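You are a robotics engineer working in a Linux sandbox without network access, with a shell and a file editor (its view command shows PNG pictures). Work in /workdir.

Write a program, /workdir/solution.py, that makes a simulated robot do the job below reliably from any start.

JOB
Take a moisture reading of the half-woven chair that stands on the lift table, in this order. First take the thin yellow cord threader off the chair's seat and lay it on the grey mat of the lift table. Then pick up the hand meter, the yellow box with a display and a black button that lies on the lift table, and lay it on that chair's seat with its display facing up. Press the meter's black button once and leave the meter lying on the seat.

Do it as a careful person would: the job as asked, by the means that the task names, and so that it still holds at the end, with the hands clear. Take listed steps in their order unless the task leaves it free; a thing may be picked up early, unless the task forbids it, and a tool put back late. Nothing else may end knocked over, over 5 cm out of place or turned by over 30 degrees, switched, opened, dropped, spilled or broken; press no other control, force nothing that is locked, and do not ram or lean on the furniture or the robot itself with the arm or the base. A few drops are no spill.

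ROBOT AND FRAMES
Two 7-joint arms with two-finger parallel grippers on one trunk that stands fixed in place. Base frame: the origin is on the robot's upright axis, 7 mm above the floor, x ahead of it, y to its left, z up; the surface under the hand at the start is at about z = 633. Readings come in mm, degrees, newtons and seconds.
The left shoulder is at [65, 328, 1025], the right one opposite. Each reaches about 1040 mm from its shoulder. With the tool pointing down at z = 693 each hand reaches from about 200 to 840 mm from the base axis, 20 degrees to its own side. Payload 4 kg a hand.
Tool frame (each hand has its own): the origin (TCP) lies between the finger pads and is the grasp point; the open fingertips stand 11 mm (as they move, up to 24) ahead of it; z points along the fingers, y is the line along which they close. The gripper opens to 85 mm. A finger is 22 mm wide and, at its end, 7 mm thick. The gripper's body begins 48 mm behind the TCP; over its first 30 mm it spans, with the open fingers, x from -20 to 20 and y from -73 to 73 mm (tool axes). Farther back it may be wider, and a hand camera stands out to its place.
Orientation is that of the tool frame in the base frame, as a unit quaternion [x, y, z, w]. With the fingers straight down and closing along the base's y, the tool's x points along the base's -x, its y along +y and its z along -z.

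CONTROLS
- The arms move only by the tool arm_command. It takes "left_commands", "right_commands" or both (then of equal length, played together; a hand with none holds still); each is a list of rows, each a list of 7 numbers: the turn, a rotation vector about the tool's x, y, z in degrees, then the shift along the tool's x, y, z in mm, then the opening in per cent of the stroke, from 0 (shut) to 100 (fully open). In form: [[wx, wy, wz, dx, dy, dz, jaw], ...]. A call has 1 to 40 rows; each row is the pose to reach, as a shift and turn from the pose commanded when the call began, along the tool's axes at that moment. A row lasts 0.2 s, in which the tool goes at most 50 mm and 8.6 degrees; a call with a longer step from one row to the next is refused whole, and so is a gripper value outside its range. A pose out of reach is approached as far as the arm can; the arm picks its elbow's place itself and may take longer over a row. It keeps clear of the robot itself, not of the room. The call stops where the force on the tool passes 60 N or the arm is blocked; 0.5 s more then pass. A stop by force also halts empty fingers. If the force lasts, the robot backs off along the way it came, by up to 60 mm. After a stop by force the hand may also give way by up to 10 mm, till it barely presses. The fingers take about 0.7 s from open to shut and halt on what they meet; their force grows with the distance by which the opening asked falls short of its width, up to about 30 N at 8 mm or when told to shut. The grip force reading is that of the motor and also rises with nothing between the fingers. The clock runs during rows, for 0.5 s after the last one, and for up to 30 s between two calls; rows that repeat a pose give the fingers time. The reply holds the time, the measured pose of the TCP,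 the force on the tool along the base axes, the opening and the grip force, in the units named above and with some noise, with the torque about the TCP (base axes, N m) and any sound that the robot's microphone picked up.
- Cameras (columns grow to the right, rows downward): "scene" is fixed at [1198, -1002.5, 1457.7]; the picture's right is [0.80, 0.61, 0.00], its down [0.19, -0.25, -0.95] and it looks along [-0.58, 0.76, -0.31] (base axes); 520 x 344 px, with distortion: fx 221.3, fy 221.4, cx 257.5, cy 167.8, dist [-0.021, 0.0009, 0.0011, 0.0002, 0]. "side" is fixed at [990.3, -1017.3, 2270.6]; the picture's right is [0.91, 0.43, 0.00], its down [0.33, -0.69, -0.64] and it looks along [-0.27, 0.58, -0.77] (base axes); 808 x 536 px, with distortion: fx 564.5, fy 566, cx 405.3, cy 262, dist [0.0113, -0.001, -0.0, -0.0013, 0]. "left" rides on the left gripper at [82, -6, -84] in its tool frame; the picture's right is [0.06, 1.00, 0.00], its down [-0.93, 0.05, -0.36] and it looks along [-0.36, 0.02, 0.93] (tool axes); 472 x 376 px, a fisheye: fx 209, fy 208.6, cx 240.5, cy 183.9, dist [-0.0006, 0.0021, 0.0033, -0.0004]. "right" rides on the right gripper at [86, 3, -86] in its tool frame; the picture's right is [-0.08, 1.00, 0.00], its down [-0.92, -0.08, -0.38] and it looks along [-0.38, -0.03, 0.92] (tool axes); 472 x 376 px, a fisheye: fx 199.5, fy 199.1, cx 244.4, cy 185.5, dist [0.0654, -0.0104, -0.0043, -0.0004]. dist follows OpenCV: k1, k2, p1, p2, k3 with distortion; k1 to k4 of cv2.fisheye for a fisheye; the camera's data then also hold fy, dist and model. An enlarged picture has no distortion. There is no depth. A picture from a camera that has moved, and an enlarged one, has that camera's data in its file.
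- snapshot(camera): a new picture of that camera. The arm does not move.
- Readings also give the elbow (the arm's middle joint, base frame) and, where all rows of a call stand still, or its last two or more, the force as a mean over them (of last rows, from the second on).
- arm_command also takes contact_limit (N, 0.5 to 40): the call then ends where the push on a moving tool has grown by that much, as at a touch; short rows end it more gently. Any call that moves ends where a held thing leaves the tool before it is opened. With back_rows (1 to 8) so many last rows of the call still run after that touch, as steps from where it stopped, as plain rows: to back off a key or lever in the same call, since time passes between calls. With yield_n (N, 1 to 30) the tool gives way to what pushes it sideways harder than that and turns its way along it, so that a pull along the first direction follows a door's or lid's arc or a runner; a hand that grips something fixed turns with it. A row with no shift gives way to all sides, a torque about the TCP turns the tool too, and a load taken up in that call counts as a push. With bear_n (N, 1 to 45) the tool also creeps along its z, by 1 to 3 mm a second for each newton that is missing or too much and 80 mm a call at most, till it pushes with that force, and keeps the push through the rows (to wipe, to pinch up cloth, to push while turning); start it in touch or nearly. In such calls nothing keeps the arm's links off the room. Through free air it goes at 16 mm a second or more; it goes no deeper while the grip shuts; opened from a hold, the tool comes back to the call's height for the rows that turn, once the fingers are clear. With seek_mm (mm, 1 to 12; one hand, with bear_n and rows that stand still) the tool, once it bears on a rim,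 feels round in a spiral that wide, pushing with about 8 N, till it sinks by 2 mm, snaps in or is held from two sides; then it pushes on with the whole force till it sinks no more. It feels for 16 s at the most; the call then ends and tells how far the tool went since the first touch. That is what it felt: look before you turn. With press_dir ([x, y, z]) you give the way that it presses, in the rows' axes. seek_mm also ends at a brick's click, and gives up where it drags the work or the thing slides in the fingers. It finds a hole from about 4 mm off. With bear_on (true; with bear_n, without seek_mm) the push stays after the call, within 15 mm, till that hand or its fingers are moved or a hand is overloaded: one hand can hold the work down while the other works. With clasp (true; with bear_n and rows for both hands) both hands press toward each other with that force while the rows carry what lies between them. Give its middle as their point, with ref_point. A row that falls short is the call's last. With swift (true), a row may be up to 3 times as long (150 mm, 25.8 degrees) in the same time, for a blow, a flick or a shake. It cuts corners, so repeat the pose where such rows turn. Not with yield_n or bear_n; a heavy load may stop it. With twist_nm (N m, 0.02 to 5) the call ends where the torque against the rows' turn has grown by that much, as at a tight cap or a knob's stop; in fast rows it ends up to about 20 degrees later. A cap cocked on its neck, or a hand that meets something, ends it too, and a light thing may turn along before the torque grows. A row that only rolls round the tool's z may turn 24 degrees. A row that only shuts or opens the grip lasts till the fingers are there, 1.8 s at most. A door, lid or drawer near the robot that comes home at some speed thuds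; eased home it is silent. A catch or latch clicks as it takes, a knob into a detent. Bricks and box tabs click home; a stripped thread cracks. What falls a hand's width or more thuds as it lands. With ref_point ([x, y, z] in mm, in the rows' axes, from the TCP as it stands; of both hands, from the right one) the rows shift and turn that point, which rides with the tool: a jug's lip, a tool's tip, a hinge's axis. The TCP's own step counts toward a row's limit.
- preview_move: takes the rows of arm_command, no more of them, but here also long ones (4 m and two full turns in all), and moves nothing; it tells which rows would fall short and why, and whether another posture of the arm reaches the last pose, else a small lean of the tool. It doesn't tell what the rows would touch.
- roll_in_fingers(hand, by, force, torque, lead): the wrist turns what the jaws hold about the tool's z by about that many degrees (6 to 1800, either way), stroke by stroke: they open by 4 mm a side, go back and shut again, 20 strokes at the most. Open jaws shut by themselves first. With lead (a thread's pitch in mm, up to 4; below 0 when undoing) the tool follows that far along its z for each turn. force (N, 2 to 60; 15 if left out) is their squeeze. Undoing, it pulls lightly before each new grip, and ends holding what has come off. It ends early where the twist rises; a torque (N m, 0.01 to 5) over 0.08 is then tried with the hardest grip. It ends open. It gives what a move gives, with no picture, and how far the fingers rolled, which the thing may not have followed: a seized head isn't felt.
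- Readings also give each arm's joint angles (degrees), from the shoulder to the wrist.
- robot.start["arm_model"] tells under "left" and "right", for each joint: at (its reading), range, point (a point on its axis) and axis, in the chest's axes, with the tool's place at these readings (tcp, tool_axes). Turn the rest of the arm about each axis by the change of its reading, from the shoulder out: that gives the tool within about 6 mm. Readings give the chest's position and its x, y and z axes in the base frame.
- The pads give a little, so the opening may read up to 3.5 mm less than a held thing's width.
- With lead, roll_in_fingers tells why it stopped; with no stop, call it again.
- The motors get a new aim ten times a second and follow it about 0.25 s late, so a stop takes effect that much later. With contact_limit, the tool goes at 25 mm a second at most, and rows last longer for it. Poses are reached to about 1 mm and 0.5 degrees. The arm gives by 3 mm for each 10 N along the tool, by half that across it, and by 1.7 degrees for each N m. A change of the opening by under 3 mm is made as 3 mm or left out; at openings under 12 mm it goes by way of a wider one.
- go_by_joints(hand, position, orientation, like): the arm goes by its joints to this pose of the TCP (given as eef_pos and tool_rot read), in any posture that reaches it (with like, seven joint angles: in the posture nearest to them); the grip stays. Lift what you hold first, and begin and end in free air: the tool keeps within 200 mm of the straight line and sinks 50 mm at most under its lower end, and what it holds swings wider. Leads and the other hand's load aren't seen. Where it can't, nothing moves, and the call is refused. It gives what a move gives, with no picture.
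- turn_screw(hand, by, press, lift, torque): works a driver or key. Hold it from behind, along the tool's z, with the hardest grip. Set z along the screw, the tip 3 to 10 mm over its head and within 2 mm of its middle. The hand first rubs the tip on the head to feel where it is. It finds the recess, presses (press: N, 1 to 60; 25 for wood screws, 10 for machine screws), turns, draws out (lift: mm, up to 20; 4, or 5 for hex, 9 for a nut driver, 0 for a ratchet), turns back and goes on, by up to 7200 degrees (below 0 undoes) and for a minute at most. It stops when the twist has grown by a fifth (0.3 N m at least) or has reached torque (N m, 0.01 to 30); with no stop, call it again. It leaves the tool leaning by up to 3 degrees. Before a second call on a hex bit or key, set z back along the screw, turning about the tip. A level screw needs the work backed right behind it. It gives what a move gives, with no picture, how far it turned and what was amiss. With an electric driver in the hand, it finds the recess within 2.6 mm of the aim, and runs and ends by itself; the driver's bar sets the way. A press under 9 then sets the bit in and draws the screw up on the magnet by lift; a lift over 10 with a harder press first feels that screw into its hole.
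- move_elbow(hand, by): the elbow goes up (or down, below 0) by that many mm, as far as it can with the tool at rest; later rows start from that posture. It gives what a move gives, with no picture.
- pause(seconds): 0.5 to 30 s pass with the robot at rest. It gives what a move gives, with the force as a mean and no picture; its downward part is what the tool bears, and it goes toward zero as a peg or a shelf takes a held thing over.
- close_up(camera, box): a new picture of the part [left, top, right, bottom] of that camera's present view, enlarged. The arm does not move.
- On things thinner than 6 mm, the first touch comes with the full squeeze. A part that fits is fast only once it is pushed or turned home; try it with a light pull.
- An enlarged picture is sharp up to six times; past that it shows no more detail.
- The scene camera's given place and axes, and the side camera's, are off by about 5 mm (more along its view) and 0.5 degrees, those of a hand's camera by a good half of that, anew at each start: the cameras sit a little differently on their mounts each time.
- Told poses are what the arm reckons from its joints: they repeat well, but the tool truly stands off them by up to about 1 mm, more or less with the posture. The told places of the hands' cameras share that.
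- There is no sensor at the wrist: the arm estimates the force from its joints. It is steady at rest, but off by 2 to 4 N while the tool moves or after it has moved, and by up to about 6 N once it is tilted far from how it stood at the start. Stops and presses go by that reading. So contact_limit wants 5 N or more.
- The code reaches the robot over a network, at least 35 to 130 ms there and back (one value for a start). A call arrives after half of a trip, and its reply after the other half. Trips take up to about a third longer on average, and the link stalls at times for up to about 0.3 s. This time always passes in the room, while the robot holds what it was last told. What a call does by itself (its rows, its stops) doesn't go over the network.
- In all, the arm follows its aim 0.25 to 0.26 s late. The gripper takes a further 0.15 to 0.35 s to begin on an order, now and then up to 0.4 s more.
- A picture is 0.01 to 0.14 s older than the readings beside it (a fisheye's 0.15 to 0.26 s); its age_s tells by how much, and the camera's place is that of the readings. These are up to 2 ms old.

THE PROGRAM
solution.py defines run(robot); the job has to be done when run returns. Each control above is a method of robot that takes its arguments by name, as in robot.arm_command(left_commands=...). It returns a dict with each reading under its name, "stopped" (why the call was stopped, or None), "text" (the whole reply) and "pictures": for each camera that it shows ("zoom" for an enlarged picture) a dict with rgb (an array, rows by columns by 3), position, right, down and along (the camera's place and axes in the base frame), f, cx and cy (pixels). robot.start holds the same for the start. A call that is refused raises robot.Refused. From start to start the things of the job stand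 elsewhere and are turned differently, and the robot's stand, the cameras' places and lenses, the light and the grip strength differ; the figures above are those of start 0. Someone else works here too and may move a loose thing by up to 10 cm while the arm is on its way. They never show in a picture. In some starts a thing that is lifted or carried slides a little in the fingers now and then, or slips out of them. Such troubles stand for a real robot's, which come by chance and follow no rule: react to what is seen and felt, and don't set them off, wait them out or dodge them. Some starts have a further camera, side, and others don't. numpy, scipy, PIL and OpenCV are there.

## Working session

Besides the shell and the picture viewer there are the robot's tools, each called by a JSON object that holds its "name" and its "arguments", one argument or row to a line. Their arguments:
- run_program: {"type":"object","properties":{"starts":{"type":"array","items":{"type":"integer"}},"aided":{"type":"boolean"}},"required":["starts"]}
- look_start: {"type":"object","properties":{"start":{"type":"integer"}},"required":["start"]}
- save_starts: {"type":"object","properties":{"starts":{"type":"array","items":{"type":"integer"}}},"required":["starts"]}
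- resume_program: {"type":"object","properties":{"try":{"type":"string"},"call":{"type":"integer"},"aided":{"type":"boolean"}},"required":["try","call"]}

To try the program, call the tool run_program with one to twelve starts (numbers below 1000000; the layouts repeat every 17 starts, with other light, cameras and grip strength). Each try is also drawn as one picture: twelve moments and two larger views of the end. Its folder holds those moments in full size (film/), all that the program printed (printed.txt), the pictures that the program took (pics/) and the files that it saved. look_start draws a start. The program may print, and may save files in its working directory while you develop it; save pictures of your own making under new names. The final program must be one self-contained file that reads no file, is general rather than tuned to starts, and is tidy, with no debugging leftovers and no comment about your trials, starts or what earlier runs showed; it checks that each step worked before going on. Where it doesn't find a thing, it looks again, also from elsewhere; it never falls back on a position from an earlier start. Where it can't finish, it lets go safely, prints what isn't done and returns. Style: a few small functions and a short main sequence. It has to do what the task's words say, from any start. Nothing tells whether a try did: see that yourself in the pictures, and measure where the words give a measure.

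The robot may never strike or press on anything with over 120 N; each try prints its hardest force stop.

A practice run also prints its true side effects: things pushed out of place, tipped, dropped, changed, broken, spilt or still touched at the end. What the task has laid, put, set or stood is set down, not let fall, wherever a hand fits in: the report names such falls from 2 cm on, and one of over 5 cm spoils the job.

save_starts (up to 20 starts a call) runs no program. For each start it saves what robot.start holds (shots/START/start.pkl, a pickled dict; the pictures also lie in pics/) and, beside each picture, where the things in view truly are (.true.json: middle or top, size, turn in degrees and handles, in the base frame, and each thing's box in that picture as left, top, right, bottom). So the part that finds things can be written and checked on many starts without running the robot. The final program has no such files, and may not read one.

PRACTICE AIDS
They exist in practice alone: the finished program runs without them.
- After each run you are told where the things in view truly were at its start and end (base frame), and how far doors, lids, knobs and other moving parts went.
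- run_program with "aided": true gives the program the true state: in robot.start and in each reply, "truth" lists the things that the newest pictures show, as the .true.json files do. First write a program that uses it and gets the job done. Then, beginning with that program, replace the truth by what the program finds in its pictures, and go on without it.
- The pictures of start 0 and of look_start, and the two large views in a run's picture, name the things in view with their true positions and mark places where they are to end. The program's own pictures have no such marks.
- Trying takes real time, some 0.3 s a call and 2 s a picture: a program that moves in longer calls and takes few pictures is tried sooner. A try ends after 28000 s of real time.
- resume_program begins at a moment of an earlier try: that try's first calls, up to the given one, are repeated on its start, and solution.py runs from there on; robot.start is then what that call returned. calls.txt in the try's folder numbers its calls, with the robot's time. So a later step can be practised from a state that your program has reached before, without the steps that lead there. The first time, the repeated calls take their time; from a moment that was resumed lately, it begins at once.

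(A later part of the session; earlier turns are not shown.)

View /workdir/tmp/side0.png

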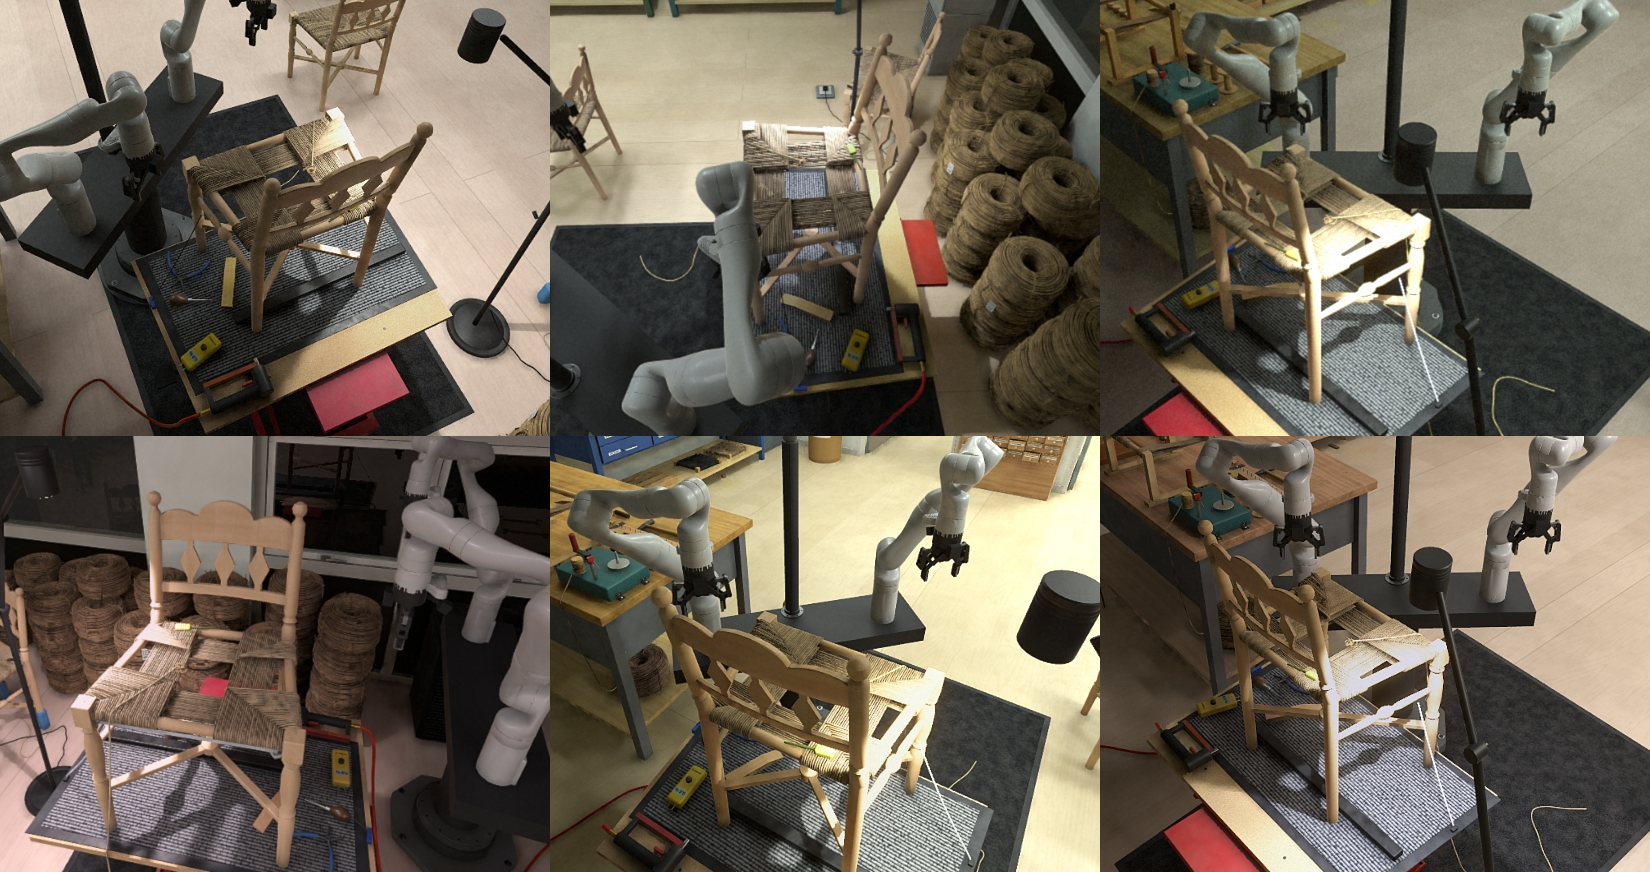

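View /workdir/tmp/side1.png

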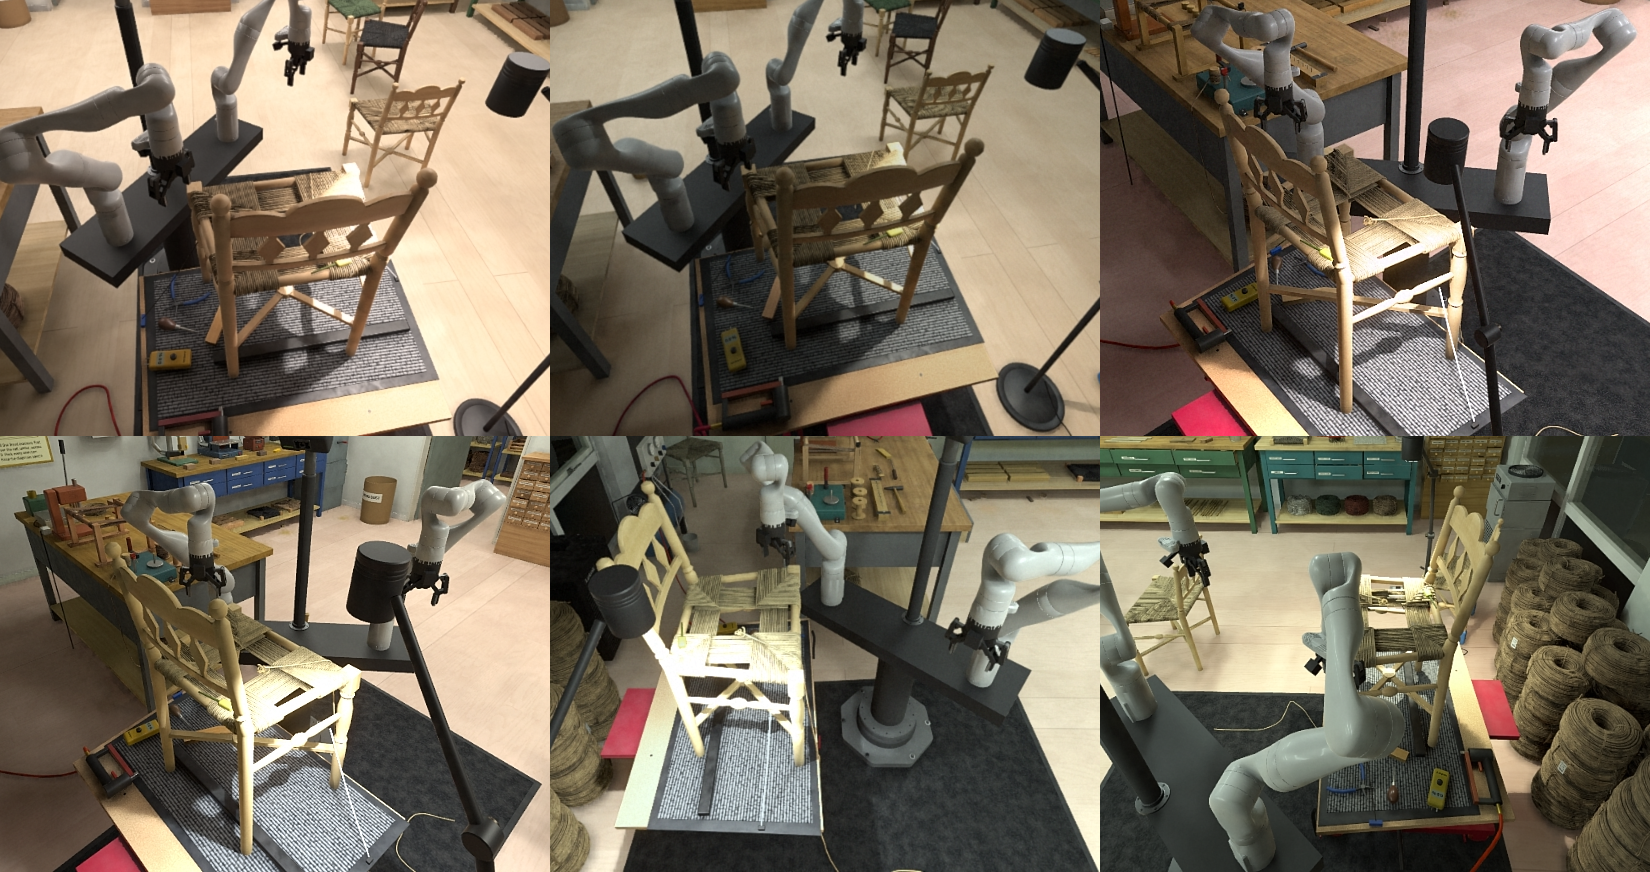

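View /workdir/tmp/side2.png

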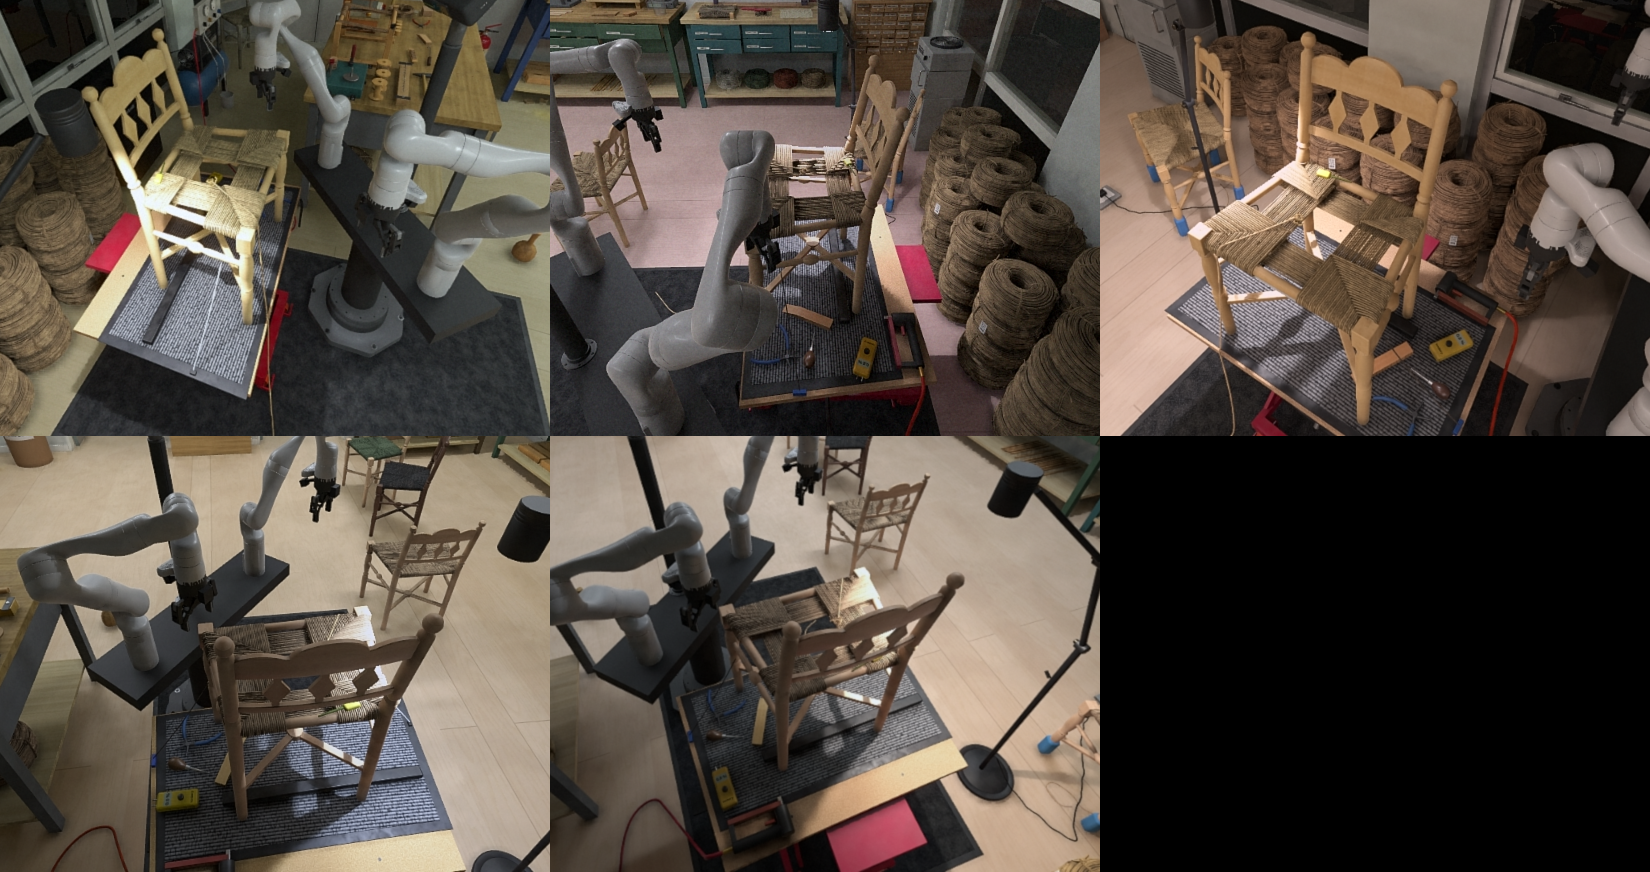

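```bash
cd /workdir && python3 -c "
import cv2, numpy as np
for cam in ('right','left','scene'):
  ims=[cv2.imread(f'shots/{s}/pics/000_{cam}.png') for s in range(17)]
  for s,i in enumerate(ims): cv2.putText(i,str(s),(5,20),0,0.7,(0,255,0),2)
  while len(ims)<20: ims.append(np.zeros_like(ims[0]))
  cv2.imwrite(f'tmp/{cam}.png',np.vstack([np.hstack(ims[k*4:k*4+4]) for k in range(5)]))
"
```

```text
(no output)
```

View /workdir/tmp/right.png

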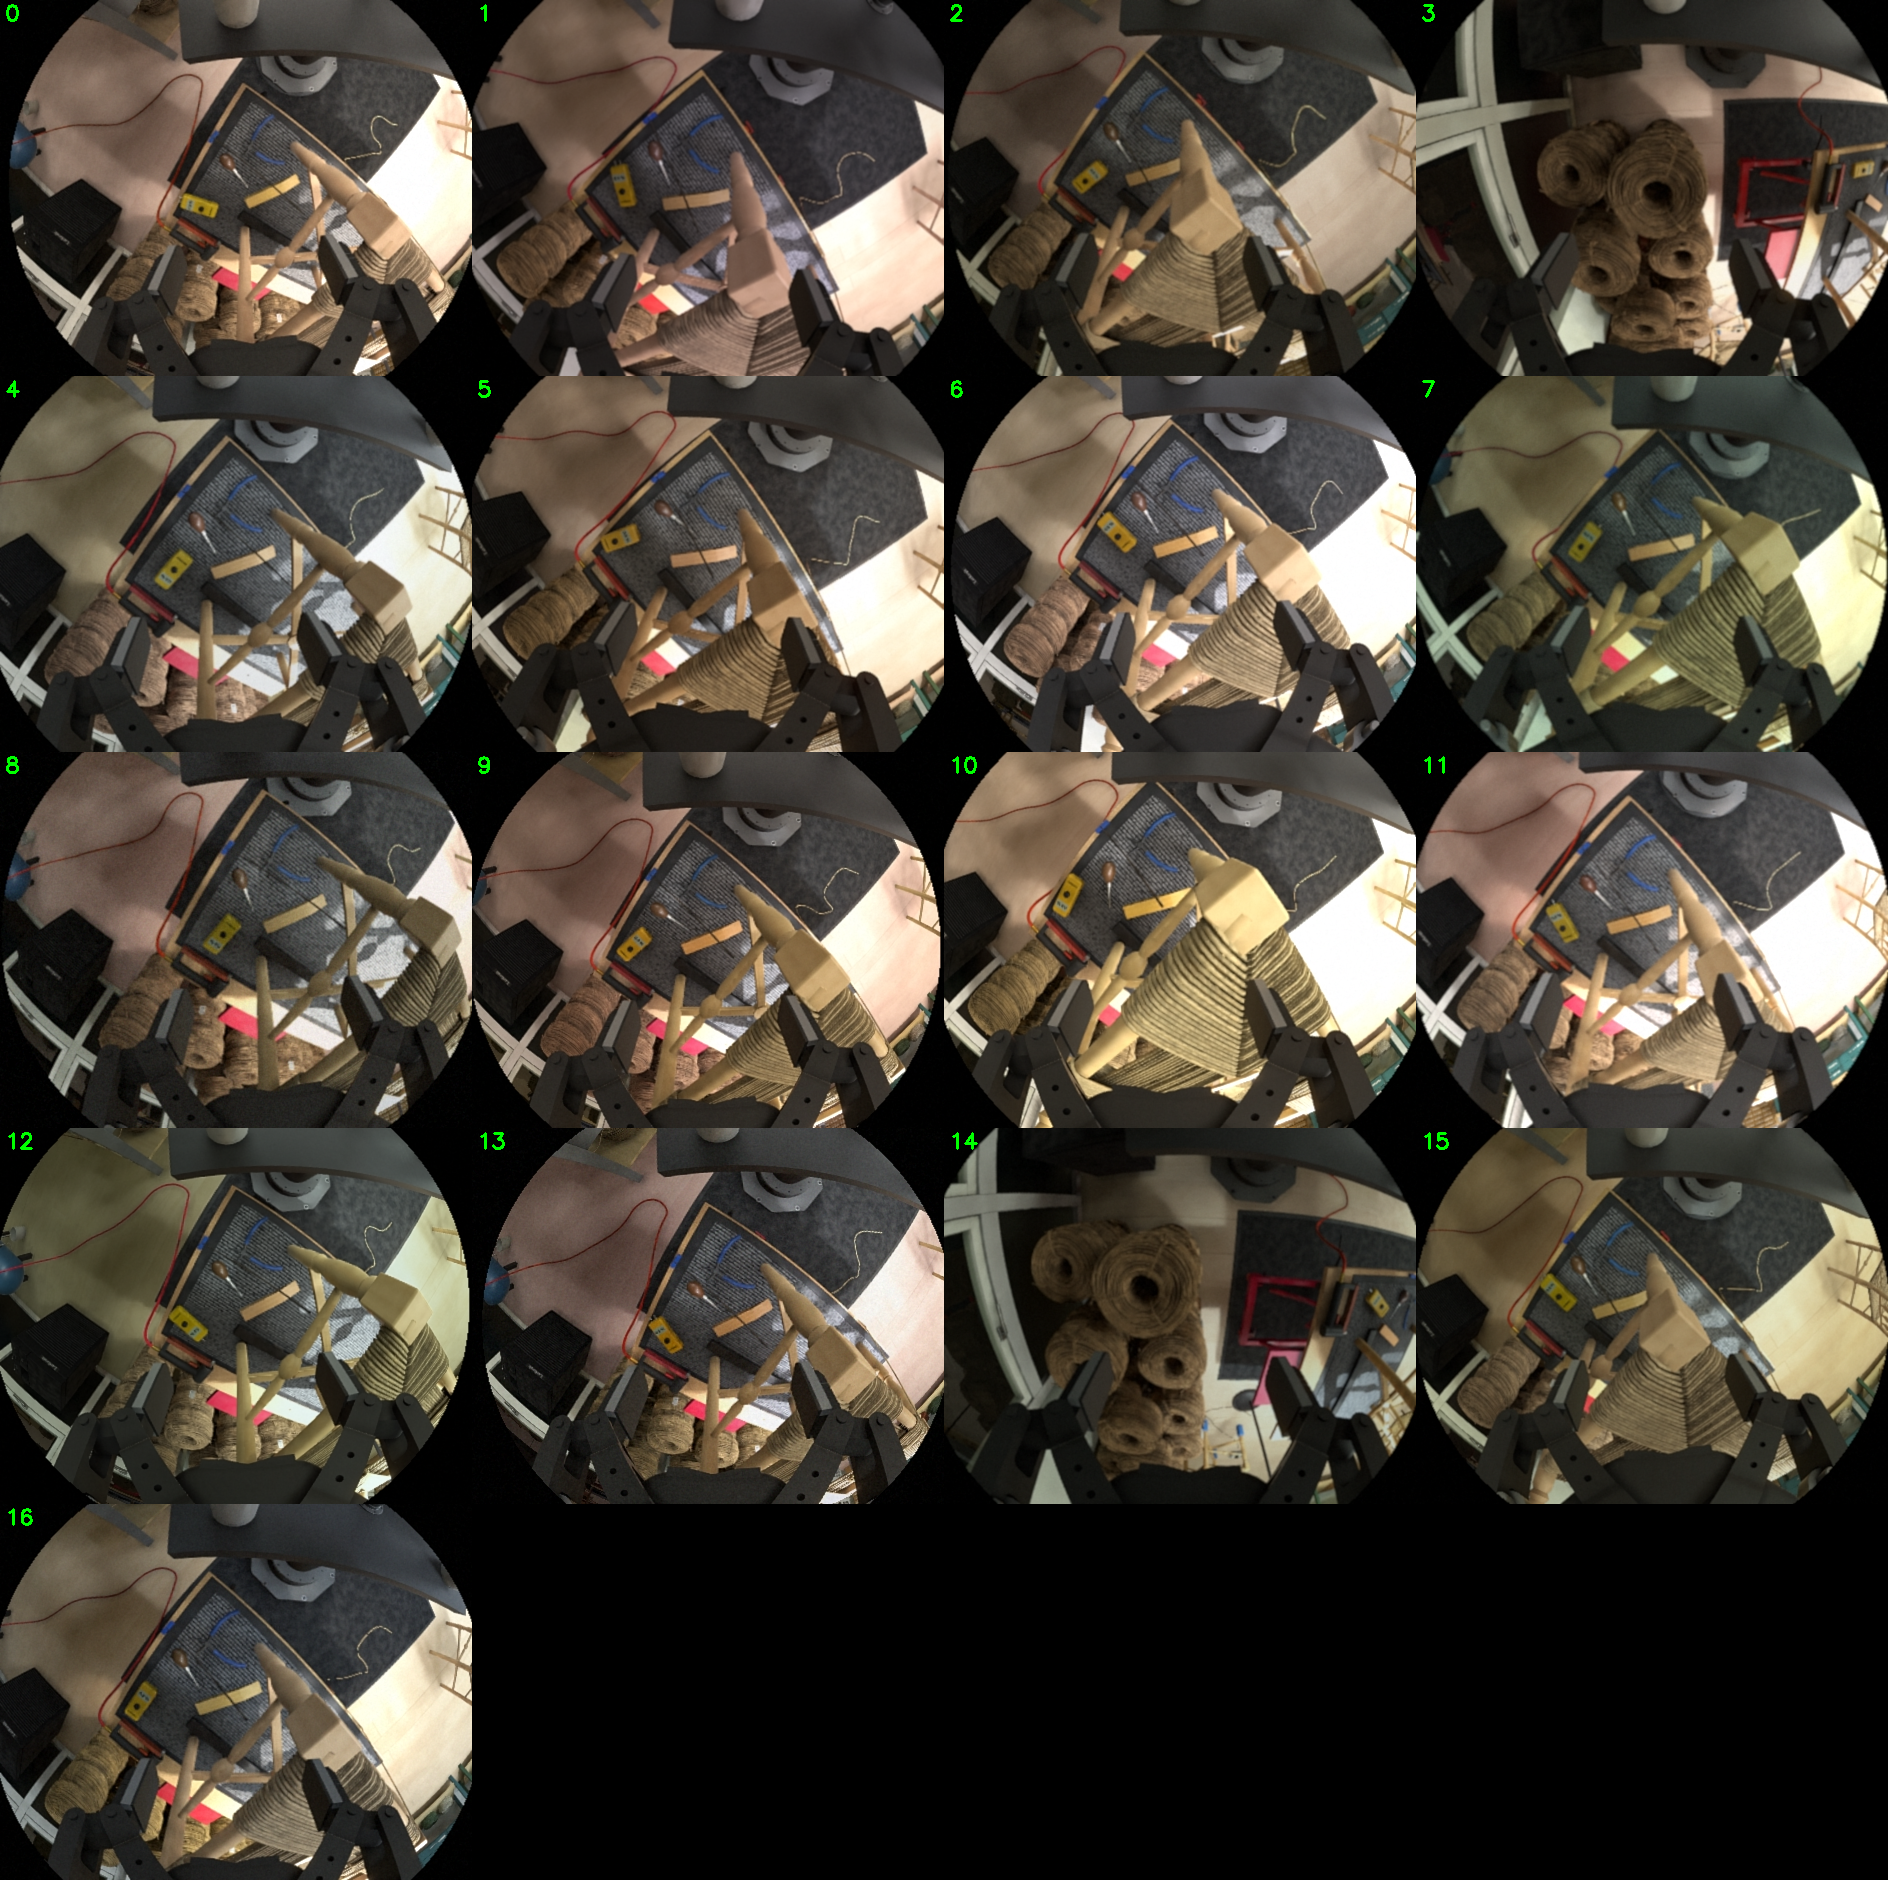

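View /workdir/tmp/left.png

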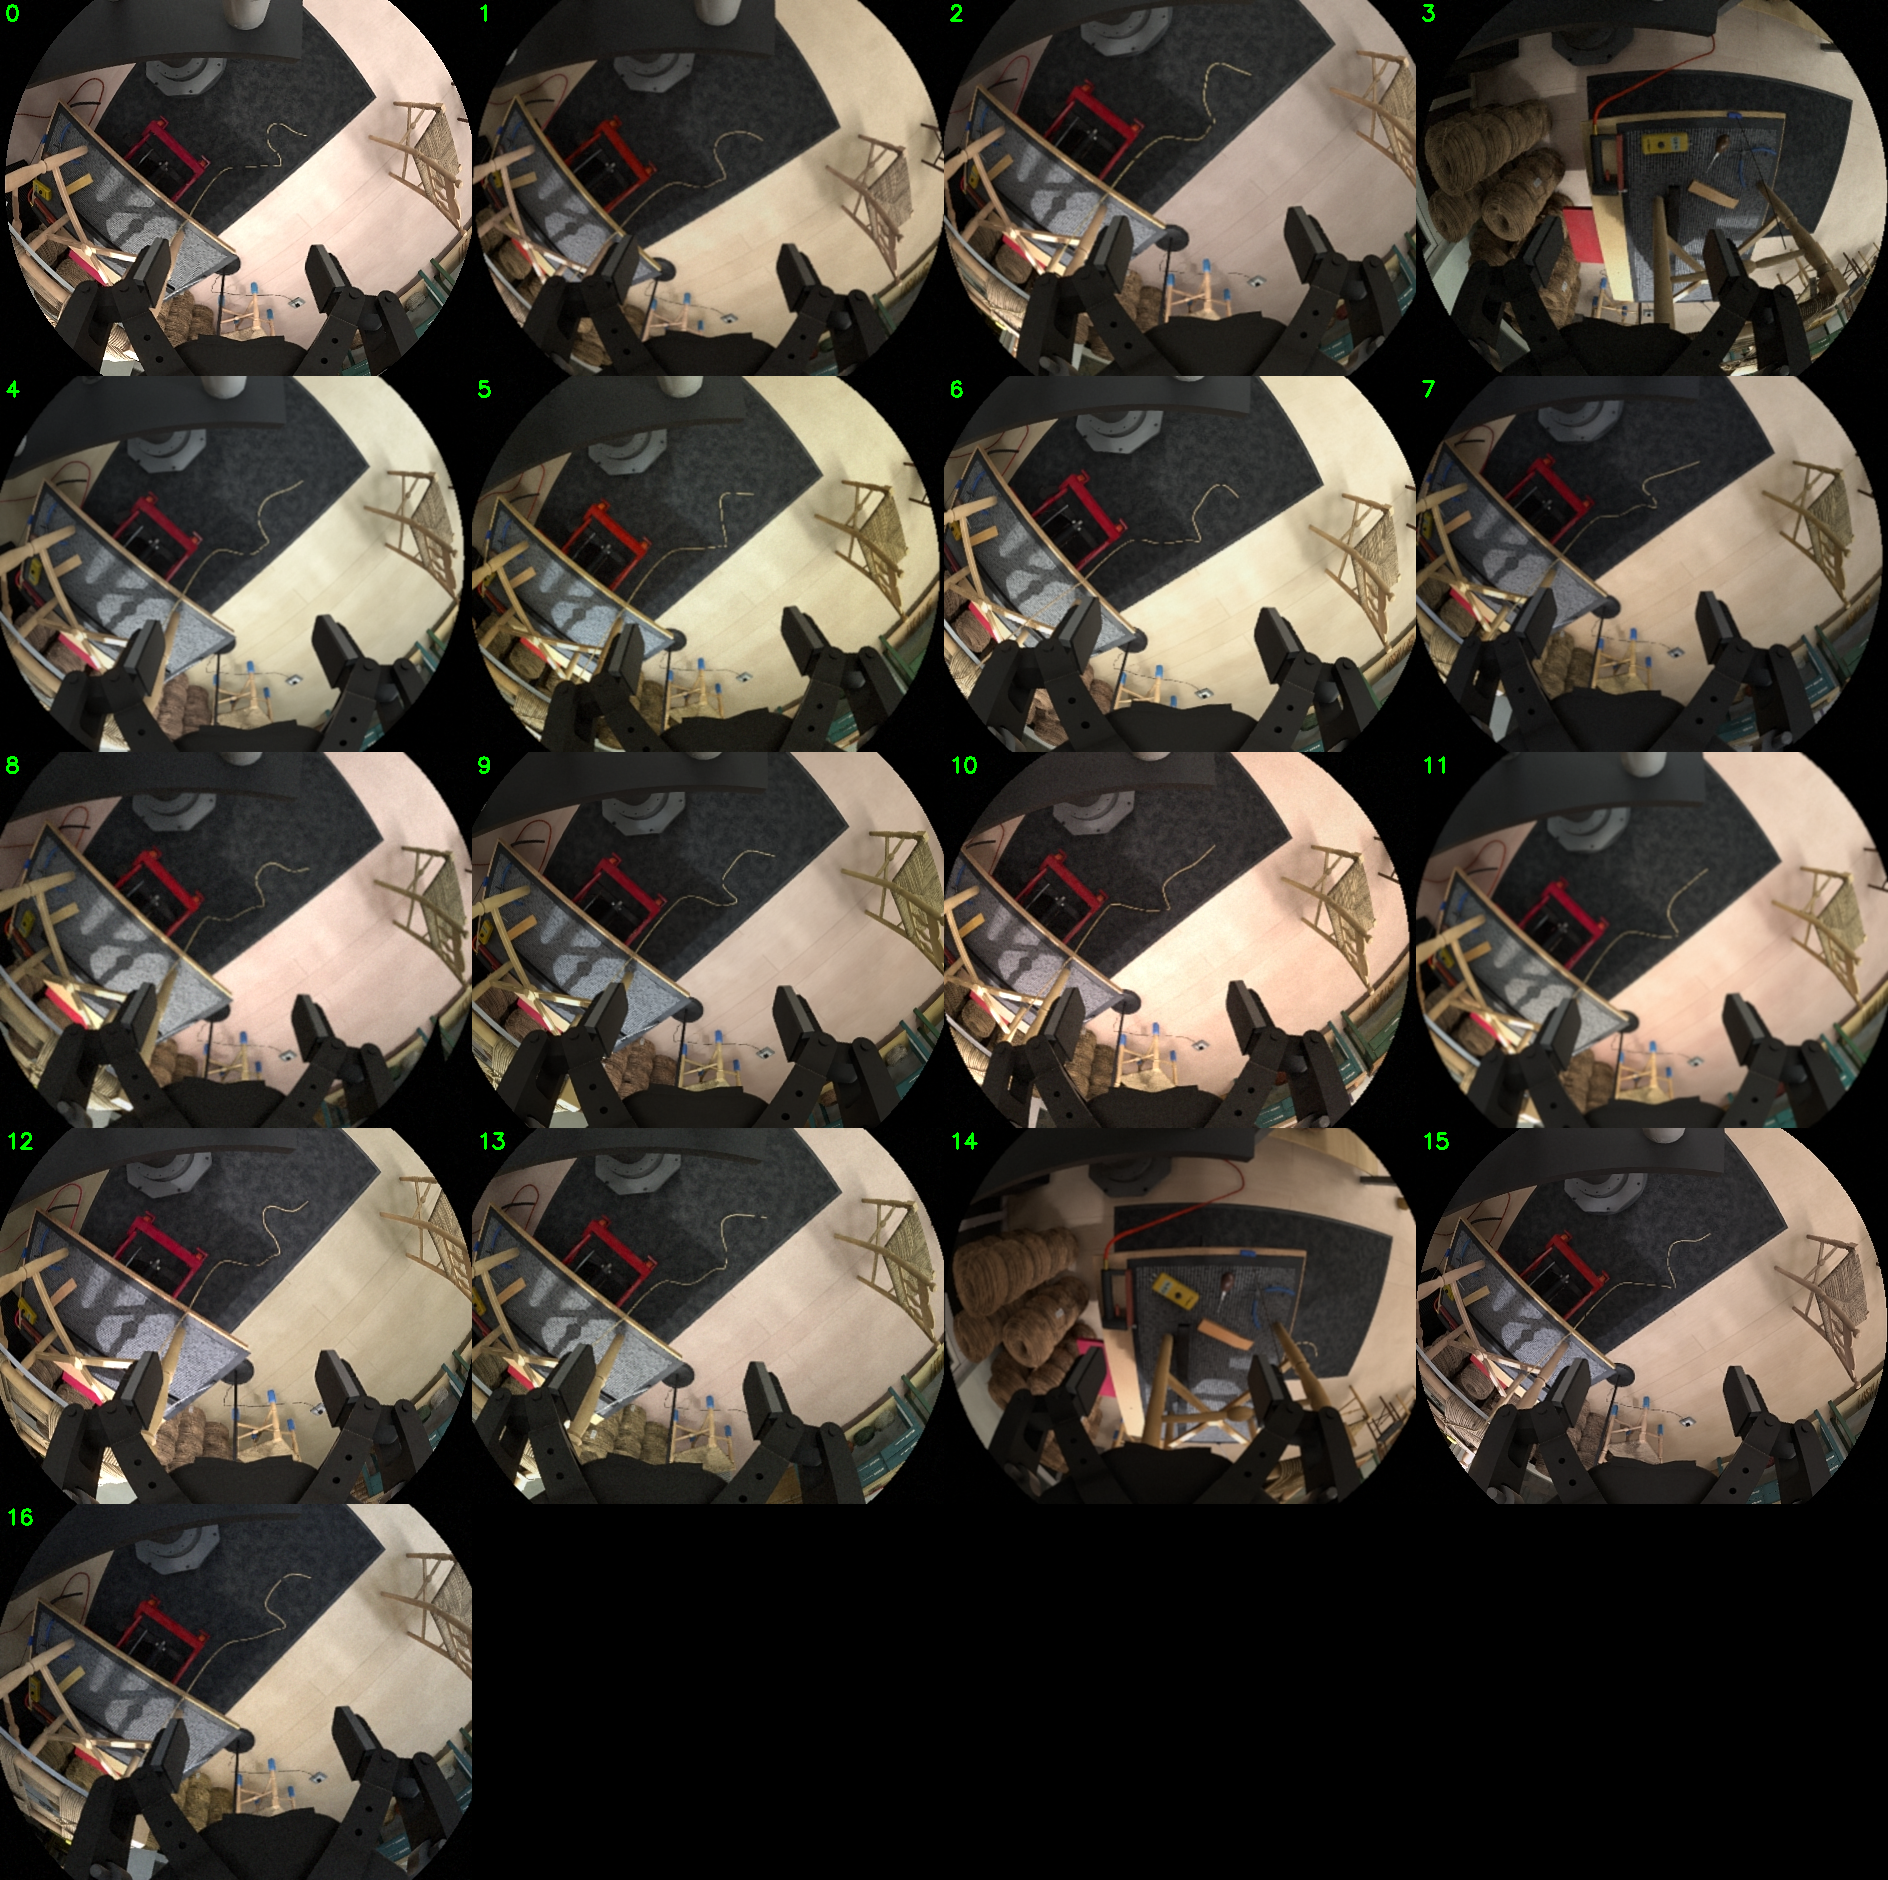

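View /workdir/tmp/scene.png

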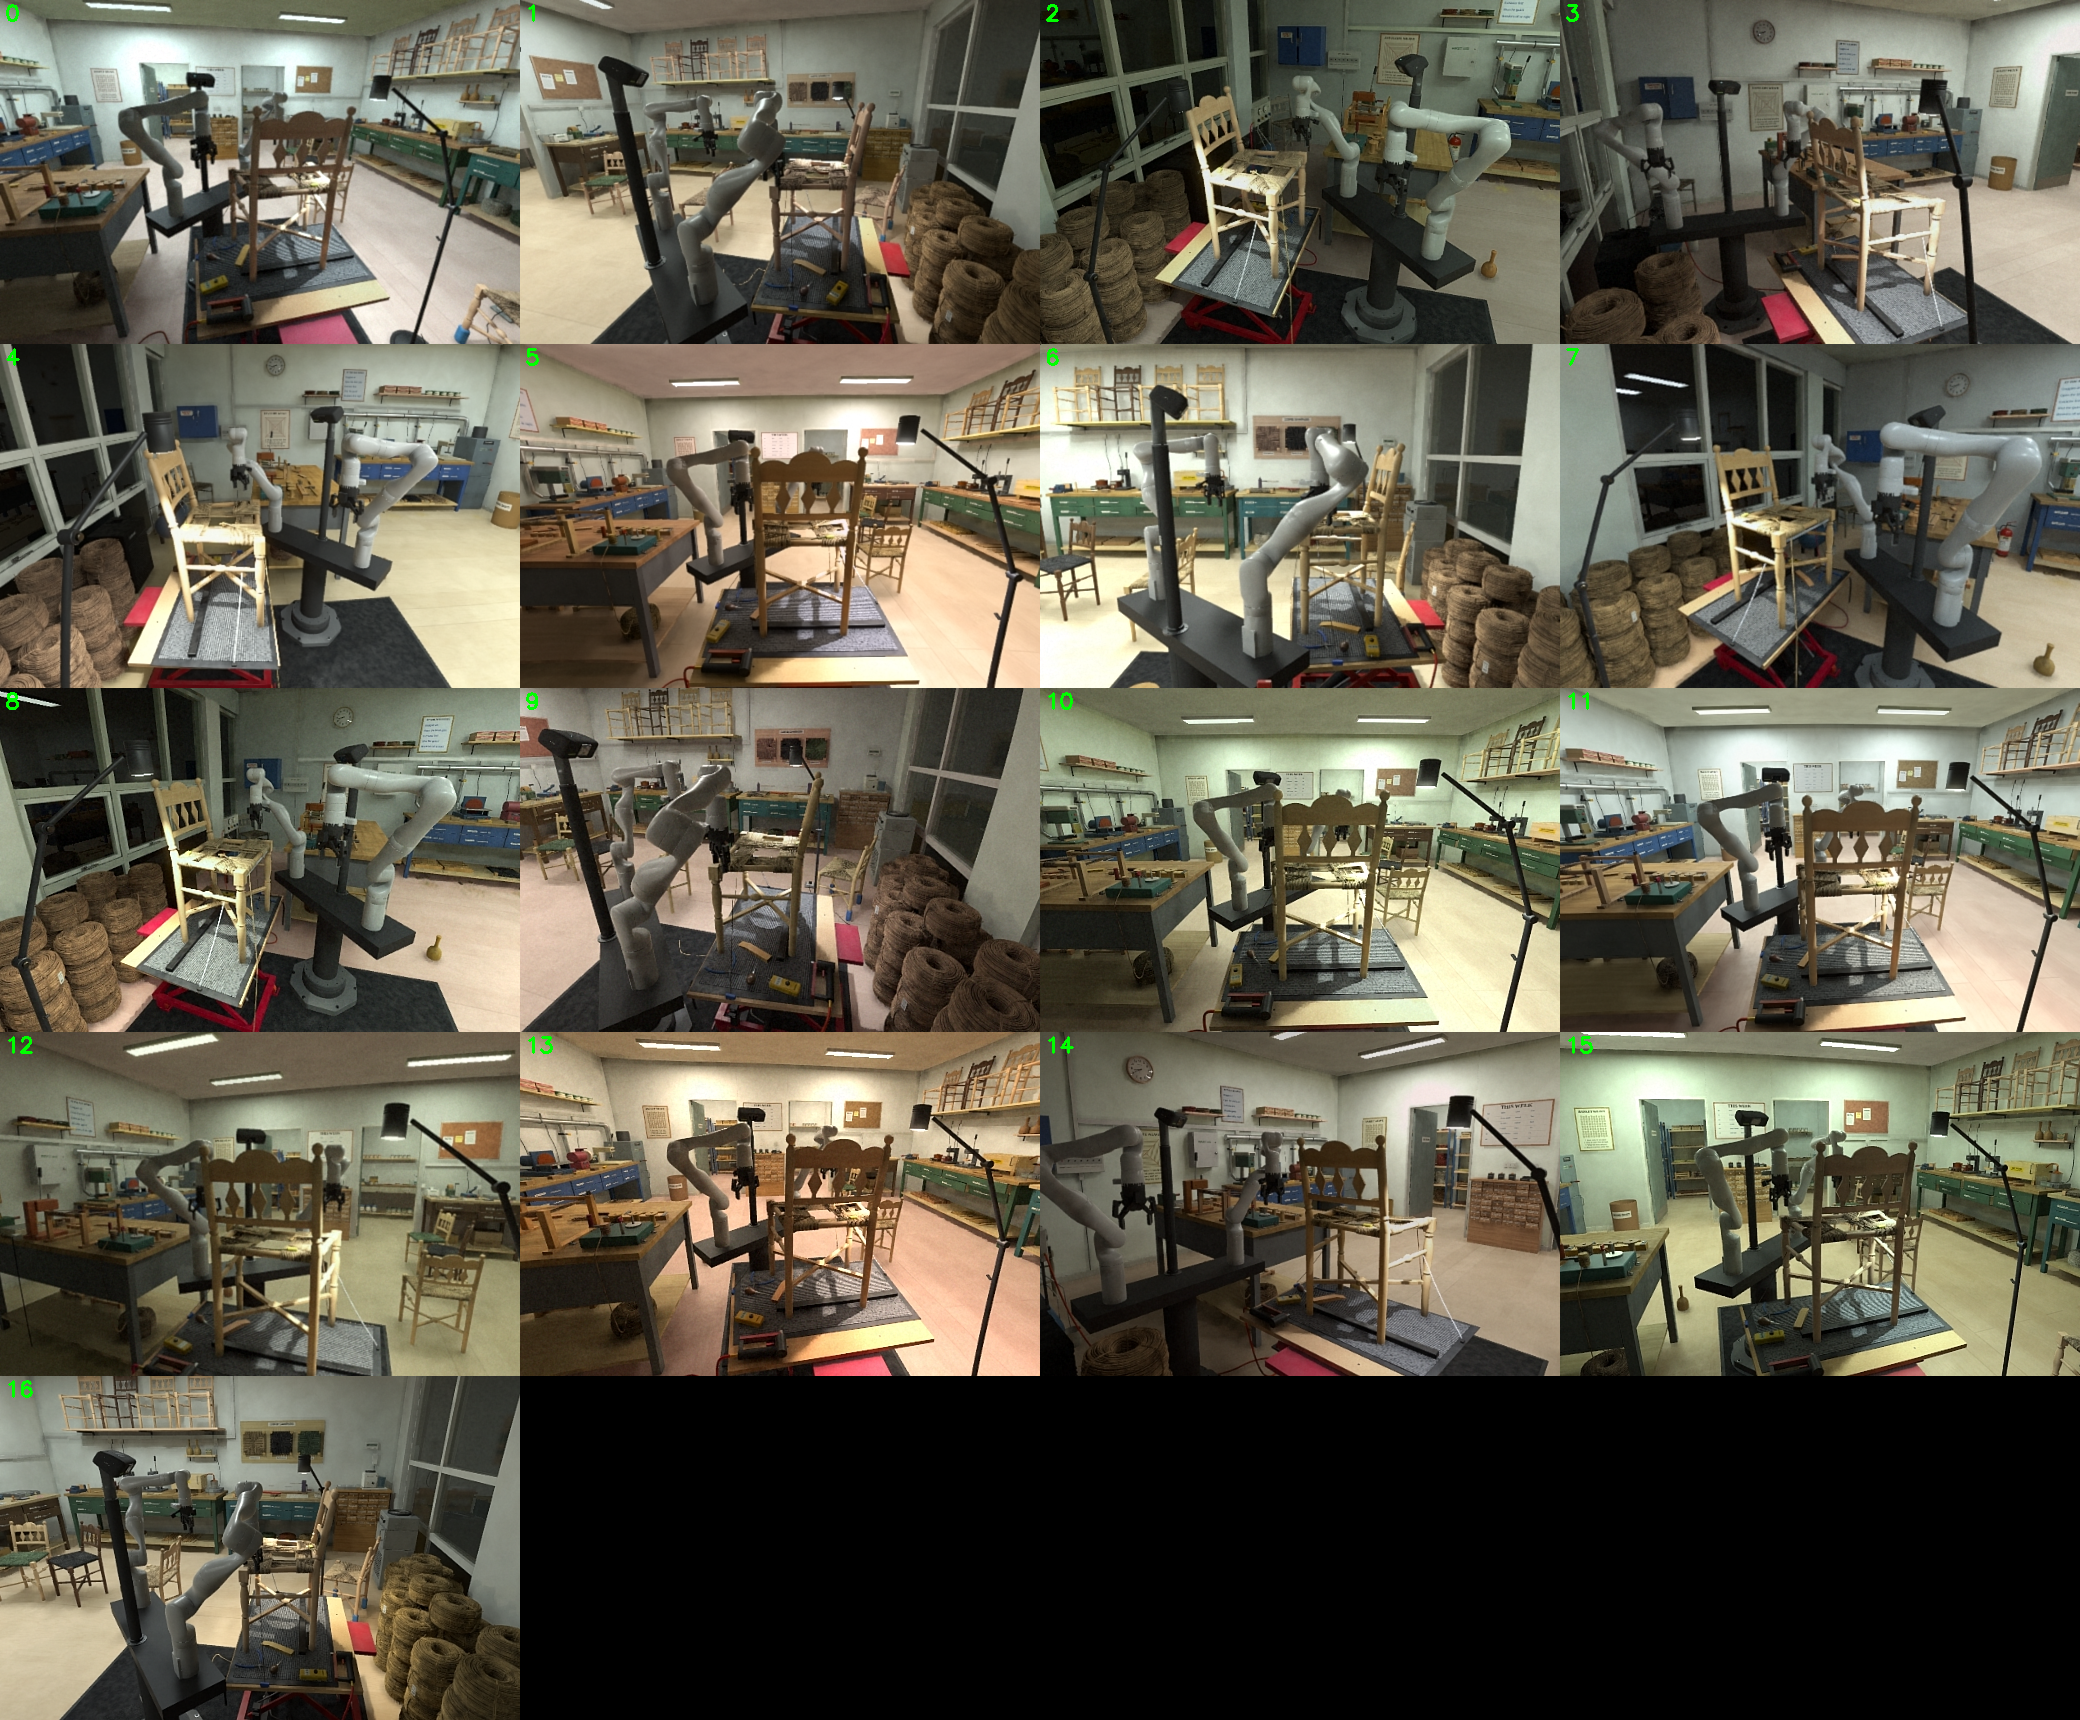

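```bash
cd /workdir && mkdir -p dev && cat > dev/common.py <<'EOF'
import json,pickle,glob,numpy as np,cv2
def truth(s):
    out={}
    for f in glob.glob(f'/workdir/shots/{s}/pics/*.true.json'):
        for t in json.load(open(f))['things']: out[t['name']]=t
    return out
def start(s): return pickle.load(open(f'/workdir/shots/{s}/start.pkl','rb'))
def rz(a):
    a=np.radians(a);c,s=np.cos(a),np.sin(a);return np.array([[c,-s,0],[s,c,0],[0,0,1.]])
def chair_frame(s):
    t=truth(s)['half-woven chair']
    return np.array([*t['centre'][:2],t['foot_top_z'][0]]),t['yaw']
def project(pic,P):
    P=np.asarray(P,float)-np.array(pic['position'])
    x,y,z=P@np.array(pic['right']),P@np.array(pic['down']),P@np.array(pic['along'])
    d=pic.get('dist');m=pic.get('model')
    if m=='fisheye':
        r=np.hypot(x,y)+1e-9;th=np.arctan2(r,z);t2=th*th
        k=th*(1+t2*(d[0]+t2*(d[1]+t2*(d[2]+t2*d[3]))))/r
        u,v=x*k,y*k
    else:
        z=np.maximum(z,1e-3);u,v=x/z,y/z
        if d is not None:
            r2=u*u+v*v;k=1+r2*(d[0]+r2*(d[1]+r2*d[4]))
            u,v=u*k+2*d[2]*u*v+d[3]*(r2+2*u*u),v*k+d[2]*(r2+2*v*v)+2*d[3]*u*v
    return np.stack([pic['cx']+pic['f']*u,pic['cy']+pic.get('fy',pic['f'])*v],-1)
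def ray(pic,uv):
    uv=np.asarray(uv,float)
    u=(uv[...,0]-pic['cx'])/pic['f'];v=(uv[...,1]-pic['cy'])/pic.get('fy',pic['f'])
    d=pic.get('dist');m=pic.get('model')
    if m=='fisheye':
        rd=np.hypot(u,v)+1e-12;th=rd.copy()
        for _ in range(20):
            t2=th*th;th=rd/(1+t2*(d[0]+t2*(d[1]+t2*(d[2]+t2*d[3]))))
        x,y,z=np.sin(th)*u/rd,np.sin(th)*v/rd,np.cos(th)
    else:
        x,y=u,v
        if d is not None:
            for _ in range(20):
                r2=x*x+y*y;k=1+r2*(d[0]+r2*(d[1]+r2*d[4]))
                x,y=(u-2*d[2]*x*y-d[3]*(r2+2*x*x))/k,(v-d[2]*(r2+2*y*y)-2*d[3]*x*y)/k
        z=np.ones_like(x)
    D=x[...,None]*np.array(pic['right'])+y[...,None]*np.array(pic['down'])+z[...,None]*np.array(pic['along'])
    return D/np.linalg.norm(D,axis=-1,keepdims=True)
def loadpic(png):
    p=json.load(open(png[:-4]+'.json'));p['rgb']=cv2.imread(png)[...,::-1].copy()
    for k in('position','right','down','along'):p[k]=np.array(p[k])
    return p
EOF
cd dev && python3 -c "
from common import *
np.set_printoptions(suppress=True,precision=0)
for s in range(17):
    o,yaw=chair_frame(s);R=rz(yaw);t=truth(s)
    L=lambda p:(np.array(p)-o)@R
    w=lambda a:(a-yaw+180)%360-180
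    print(s,'robot',L([0,0,0]),w(0),'thr',L(t['cord threader']['centre']),w(t['cord threader']['yaw']),'mat',L(t['lift table mat']['top']),w(t['lift table mat']['yaw']),'meter',L(t['moisture meter']['centre']),w(t['moisture meter']['yaw']),'cord',L(t['dark tie cord']['corners'][0]),L(t['dark tie cord']['corners'][1]),'Rsh',L([65,-328,1025]),'Lsh',L([65,328,1025]))
"
```

```text
0 robot [ 345. -636. -633.] 130.0 thr [-67. 123. 449.] 11.0 mat [  8. -89.   0.] -3.0 meter [363. 136.  13.] -74.0 cord [437. -79.  15.] [ 234. -121.  299.] Rsh [ 554. -376.  392.] Lsh [  52. -797.  392.]
1 robot [ 347. -690. -644.] 139.0 thr [-67. 123. 448.] 11.0 mat [  8. -89.   0.] -3.0 meter [349.  95.  13.] -118.0 cord [437. -79.  15.] [ 235. -120.  299.] Rsh [ 514. -400.  381.] Lsh [  83. -895.  381.]
2 robot [ 276. -687. -632.] 134.0 thr [-66. 124. 448.] 12.0 mat [  9. -89.   0.] -2.0 meter [327. 107.  13.] 170.0 cord [438. -76.  15.] [ 236. -120.  299.] Rsh [ 467. -413.  393.] Lsh [  -5. -868.  393.]
3 robot [ 858.  447. -649.] 173.0 thr [-67. 123. 448.] 12.0 mat [  8. -89.   0.] -2.0 meter [361. 107.  13.] -177.0 cord [438. -76.  15.] [ 235. -120.  299.] Rsh [833. 780. 376.] Lsh [753. 129. 376.]
4 robot [ 369. -604. -644.] 133.0 thr [-66. 123. 448.] 11.0 mat [  9. -89.   0.] -2.0 meter [326. 110.  13.] 0.0 cord [437. -78.  15.] [ 236. -121.  299.] Rsh [ 564. -332.  381.] Lsh [  85. -780.  381.]
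5 robot [ 344. -661. -634.] 139.0 thr [-67. 122. 448.] 11.0 mat [  8. -89.   0.] -2.0 meter [376. 111.  13.] 161.0 cord [437. -78.  15.] [ 235. -120.  299.] Rsh [ 510. -370.  391.] Lsh [  80. -866.  391.]
6 robot [ 326. -639. -635.] 138.0 thr [-66. 124. 449.] 11.0 mat [  7. -89.   0.] -3.0 meter [361.  64.  13.] -97.0 cord [437. -80.  15.] [ 234. -122.  300.] Rsh [ 497. -352.  390.] Lsh [  58. -840.  390.]
7 robot [ 303. -616. -632.] 137.0 thr [-67. 123. 448.] 12.0 mat [  9. -89.   0.] -2.0 meter [348. 106.  13.] -171.0 cord [438. -76.  15.] [ 236. -120.  299.] Rsh [ 479. -332.  393.] Lsh [  32. -812.  393.]
8 robot [ 355. -583. -635.] 131.0 thr [-66. 124. 449.] 11.0 mat [  9. -89.   0.] -3.0 meter [320. 131.  13.] -3.0 cord [438. -78.  15.] [ 235. -121.  300.] Rsh [ 560. -319.  390.] Lsh [  65. -749.  390.]
9 robot [ 293. -642. -642.] 131.0 thr [-66. 123. 448.] 11.0 mat [  7. -89.   0.] -3.0 meter [359. 112.  13.] 168.0 cord [437. -81.  15.] [ 235. -122.  300.] Rsh [ 498. -378.  383.] Lsh [   3. -808.  383.]
10 robot [ 286. -634. -643.] 138.0 thr [-67. 122. 448.] 11.0 mat [  8. -89.   0.] -2.0 meter [381. 128.  13.] 12.0 cord [437. -78.  15.] [ 235. -120.  299.] Rsh [ 457. -347.  382.] Lsh [  18. -835.  382.]
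11 robot [ 369. -666. -633.] 137.0 thr [-67. 121. 450.] 12.0 mat [ 10. -89.   0.] -2.0 meter [348. 124.  13.] -110.0 cord [438. -74.  16.] [ 237. -118.  300.] Rsh [ 545. -381.  392.] Lsh [  98. -861.  392.]
12 robot [ 303. -600. -639.] 127.0 thr [-66. 122. 449.] 11.0 mat [  8. -89.   0.] -3.0 meter [349. 147.  13.] 77.0 cord [438. -79.  15.] [ 234. -121.  300.] Rsh [ 526. -350.  386.] Lsh [   2. -745.  386.]
13 robot [ 294. -659. -641.] 126.0 thr [-67. 122. 449.] 12.0 mat [  9. -89.   0.] -2.0 meter [359. 131.  13.] -115.0 cord [437. -76.  16.] [ 235. -120.  300.] Rsh [ 522. -413.  384.] Lsh [  -9. -799.  384.]
14 robot [ 847.  393. -648.] 178.0 thr [-66. 123. 449.] 11.0 mat [  8. -88.   0.] -3.0 meter [335. 110.  13.] -33.0 cord [437. -81.  15.] [ 235. -122.  299.] Rsh [794. 723. 377.] Lsh [771.  67. 377.]
15 robot [ 277. -688. -632.] 136.0 thr [-66. 123. 448.] 11.0 mat [  8. -90.   0.] -3.0 meter [366.  62.  13.] -94.0 cord [436. -81.  15.] [ 234. -122.  299.] Rsh [ 458. -407.  393.] Lsh [   2. -879.  393.]
16 robot [ 298. -651. -634.] 132.0 thr [-66. 123. 449.] 11.0 mat [  9. -89.   0.] -2.0 meter [373. 124.  13.] -178.0 cord [437. -77.  15.] [ 236. -120.  299.] Rsh [ 498. -383.  391.] Lsh [  11. -822.  391.]
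```

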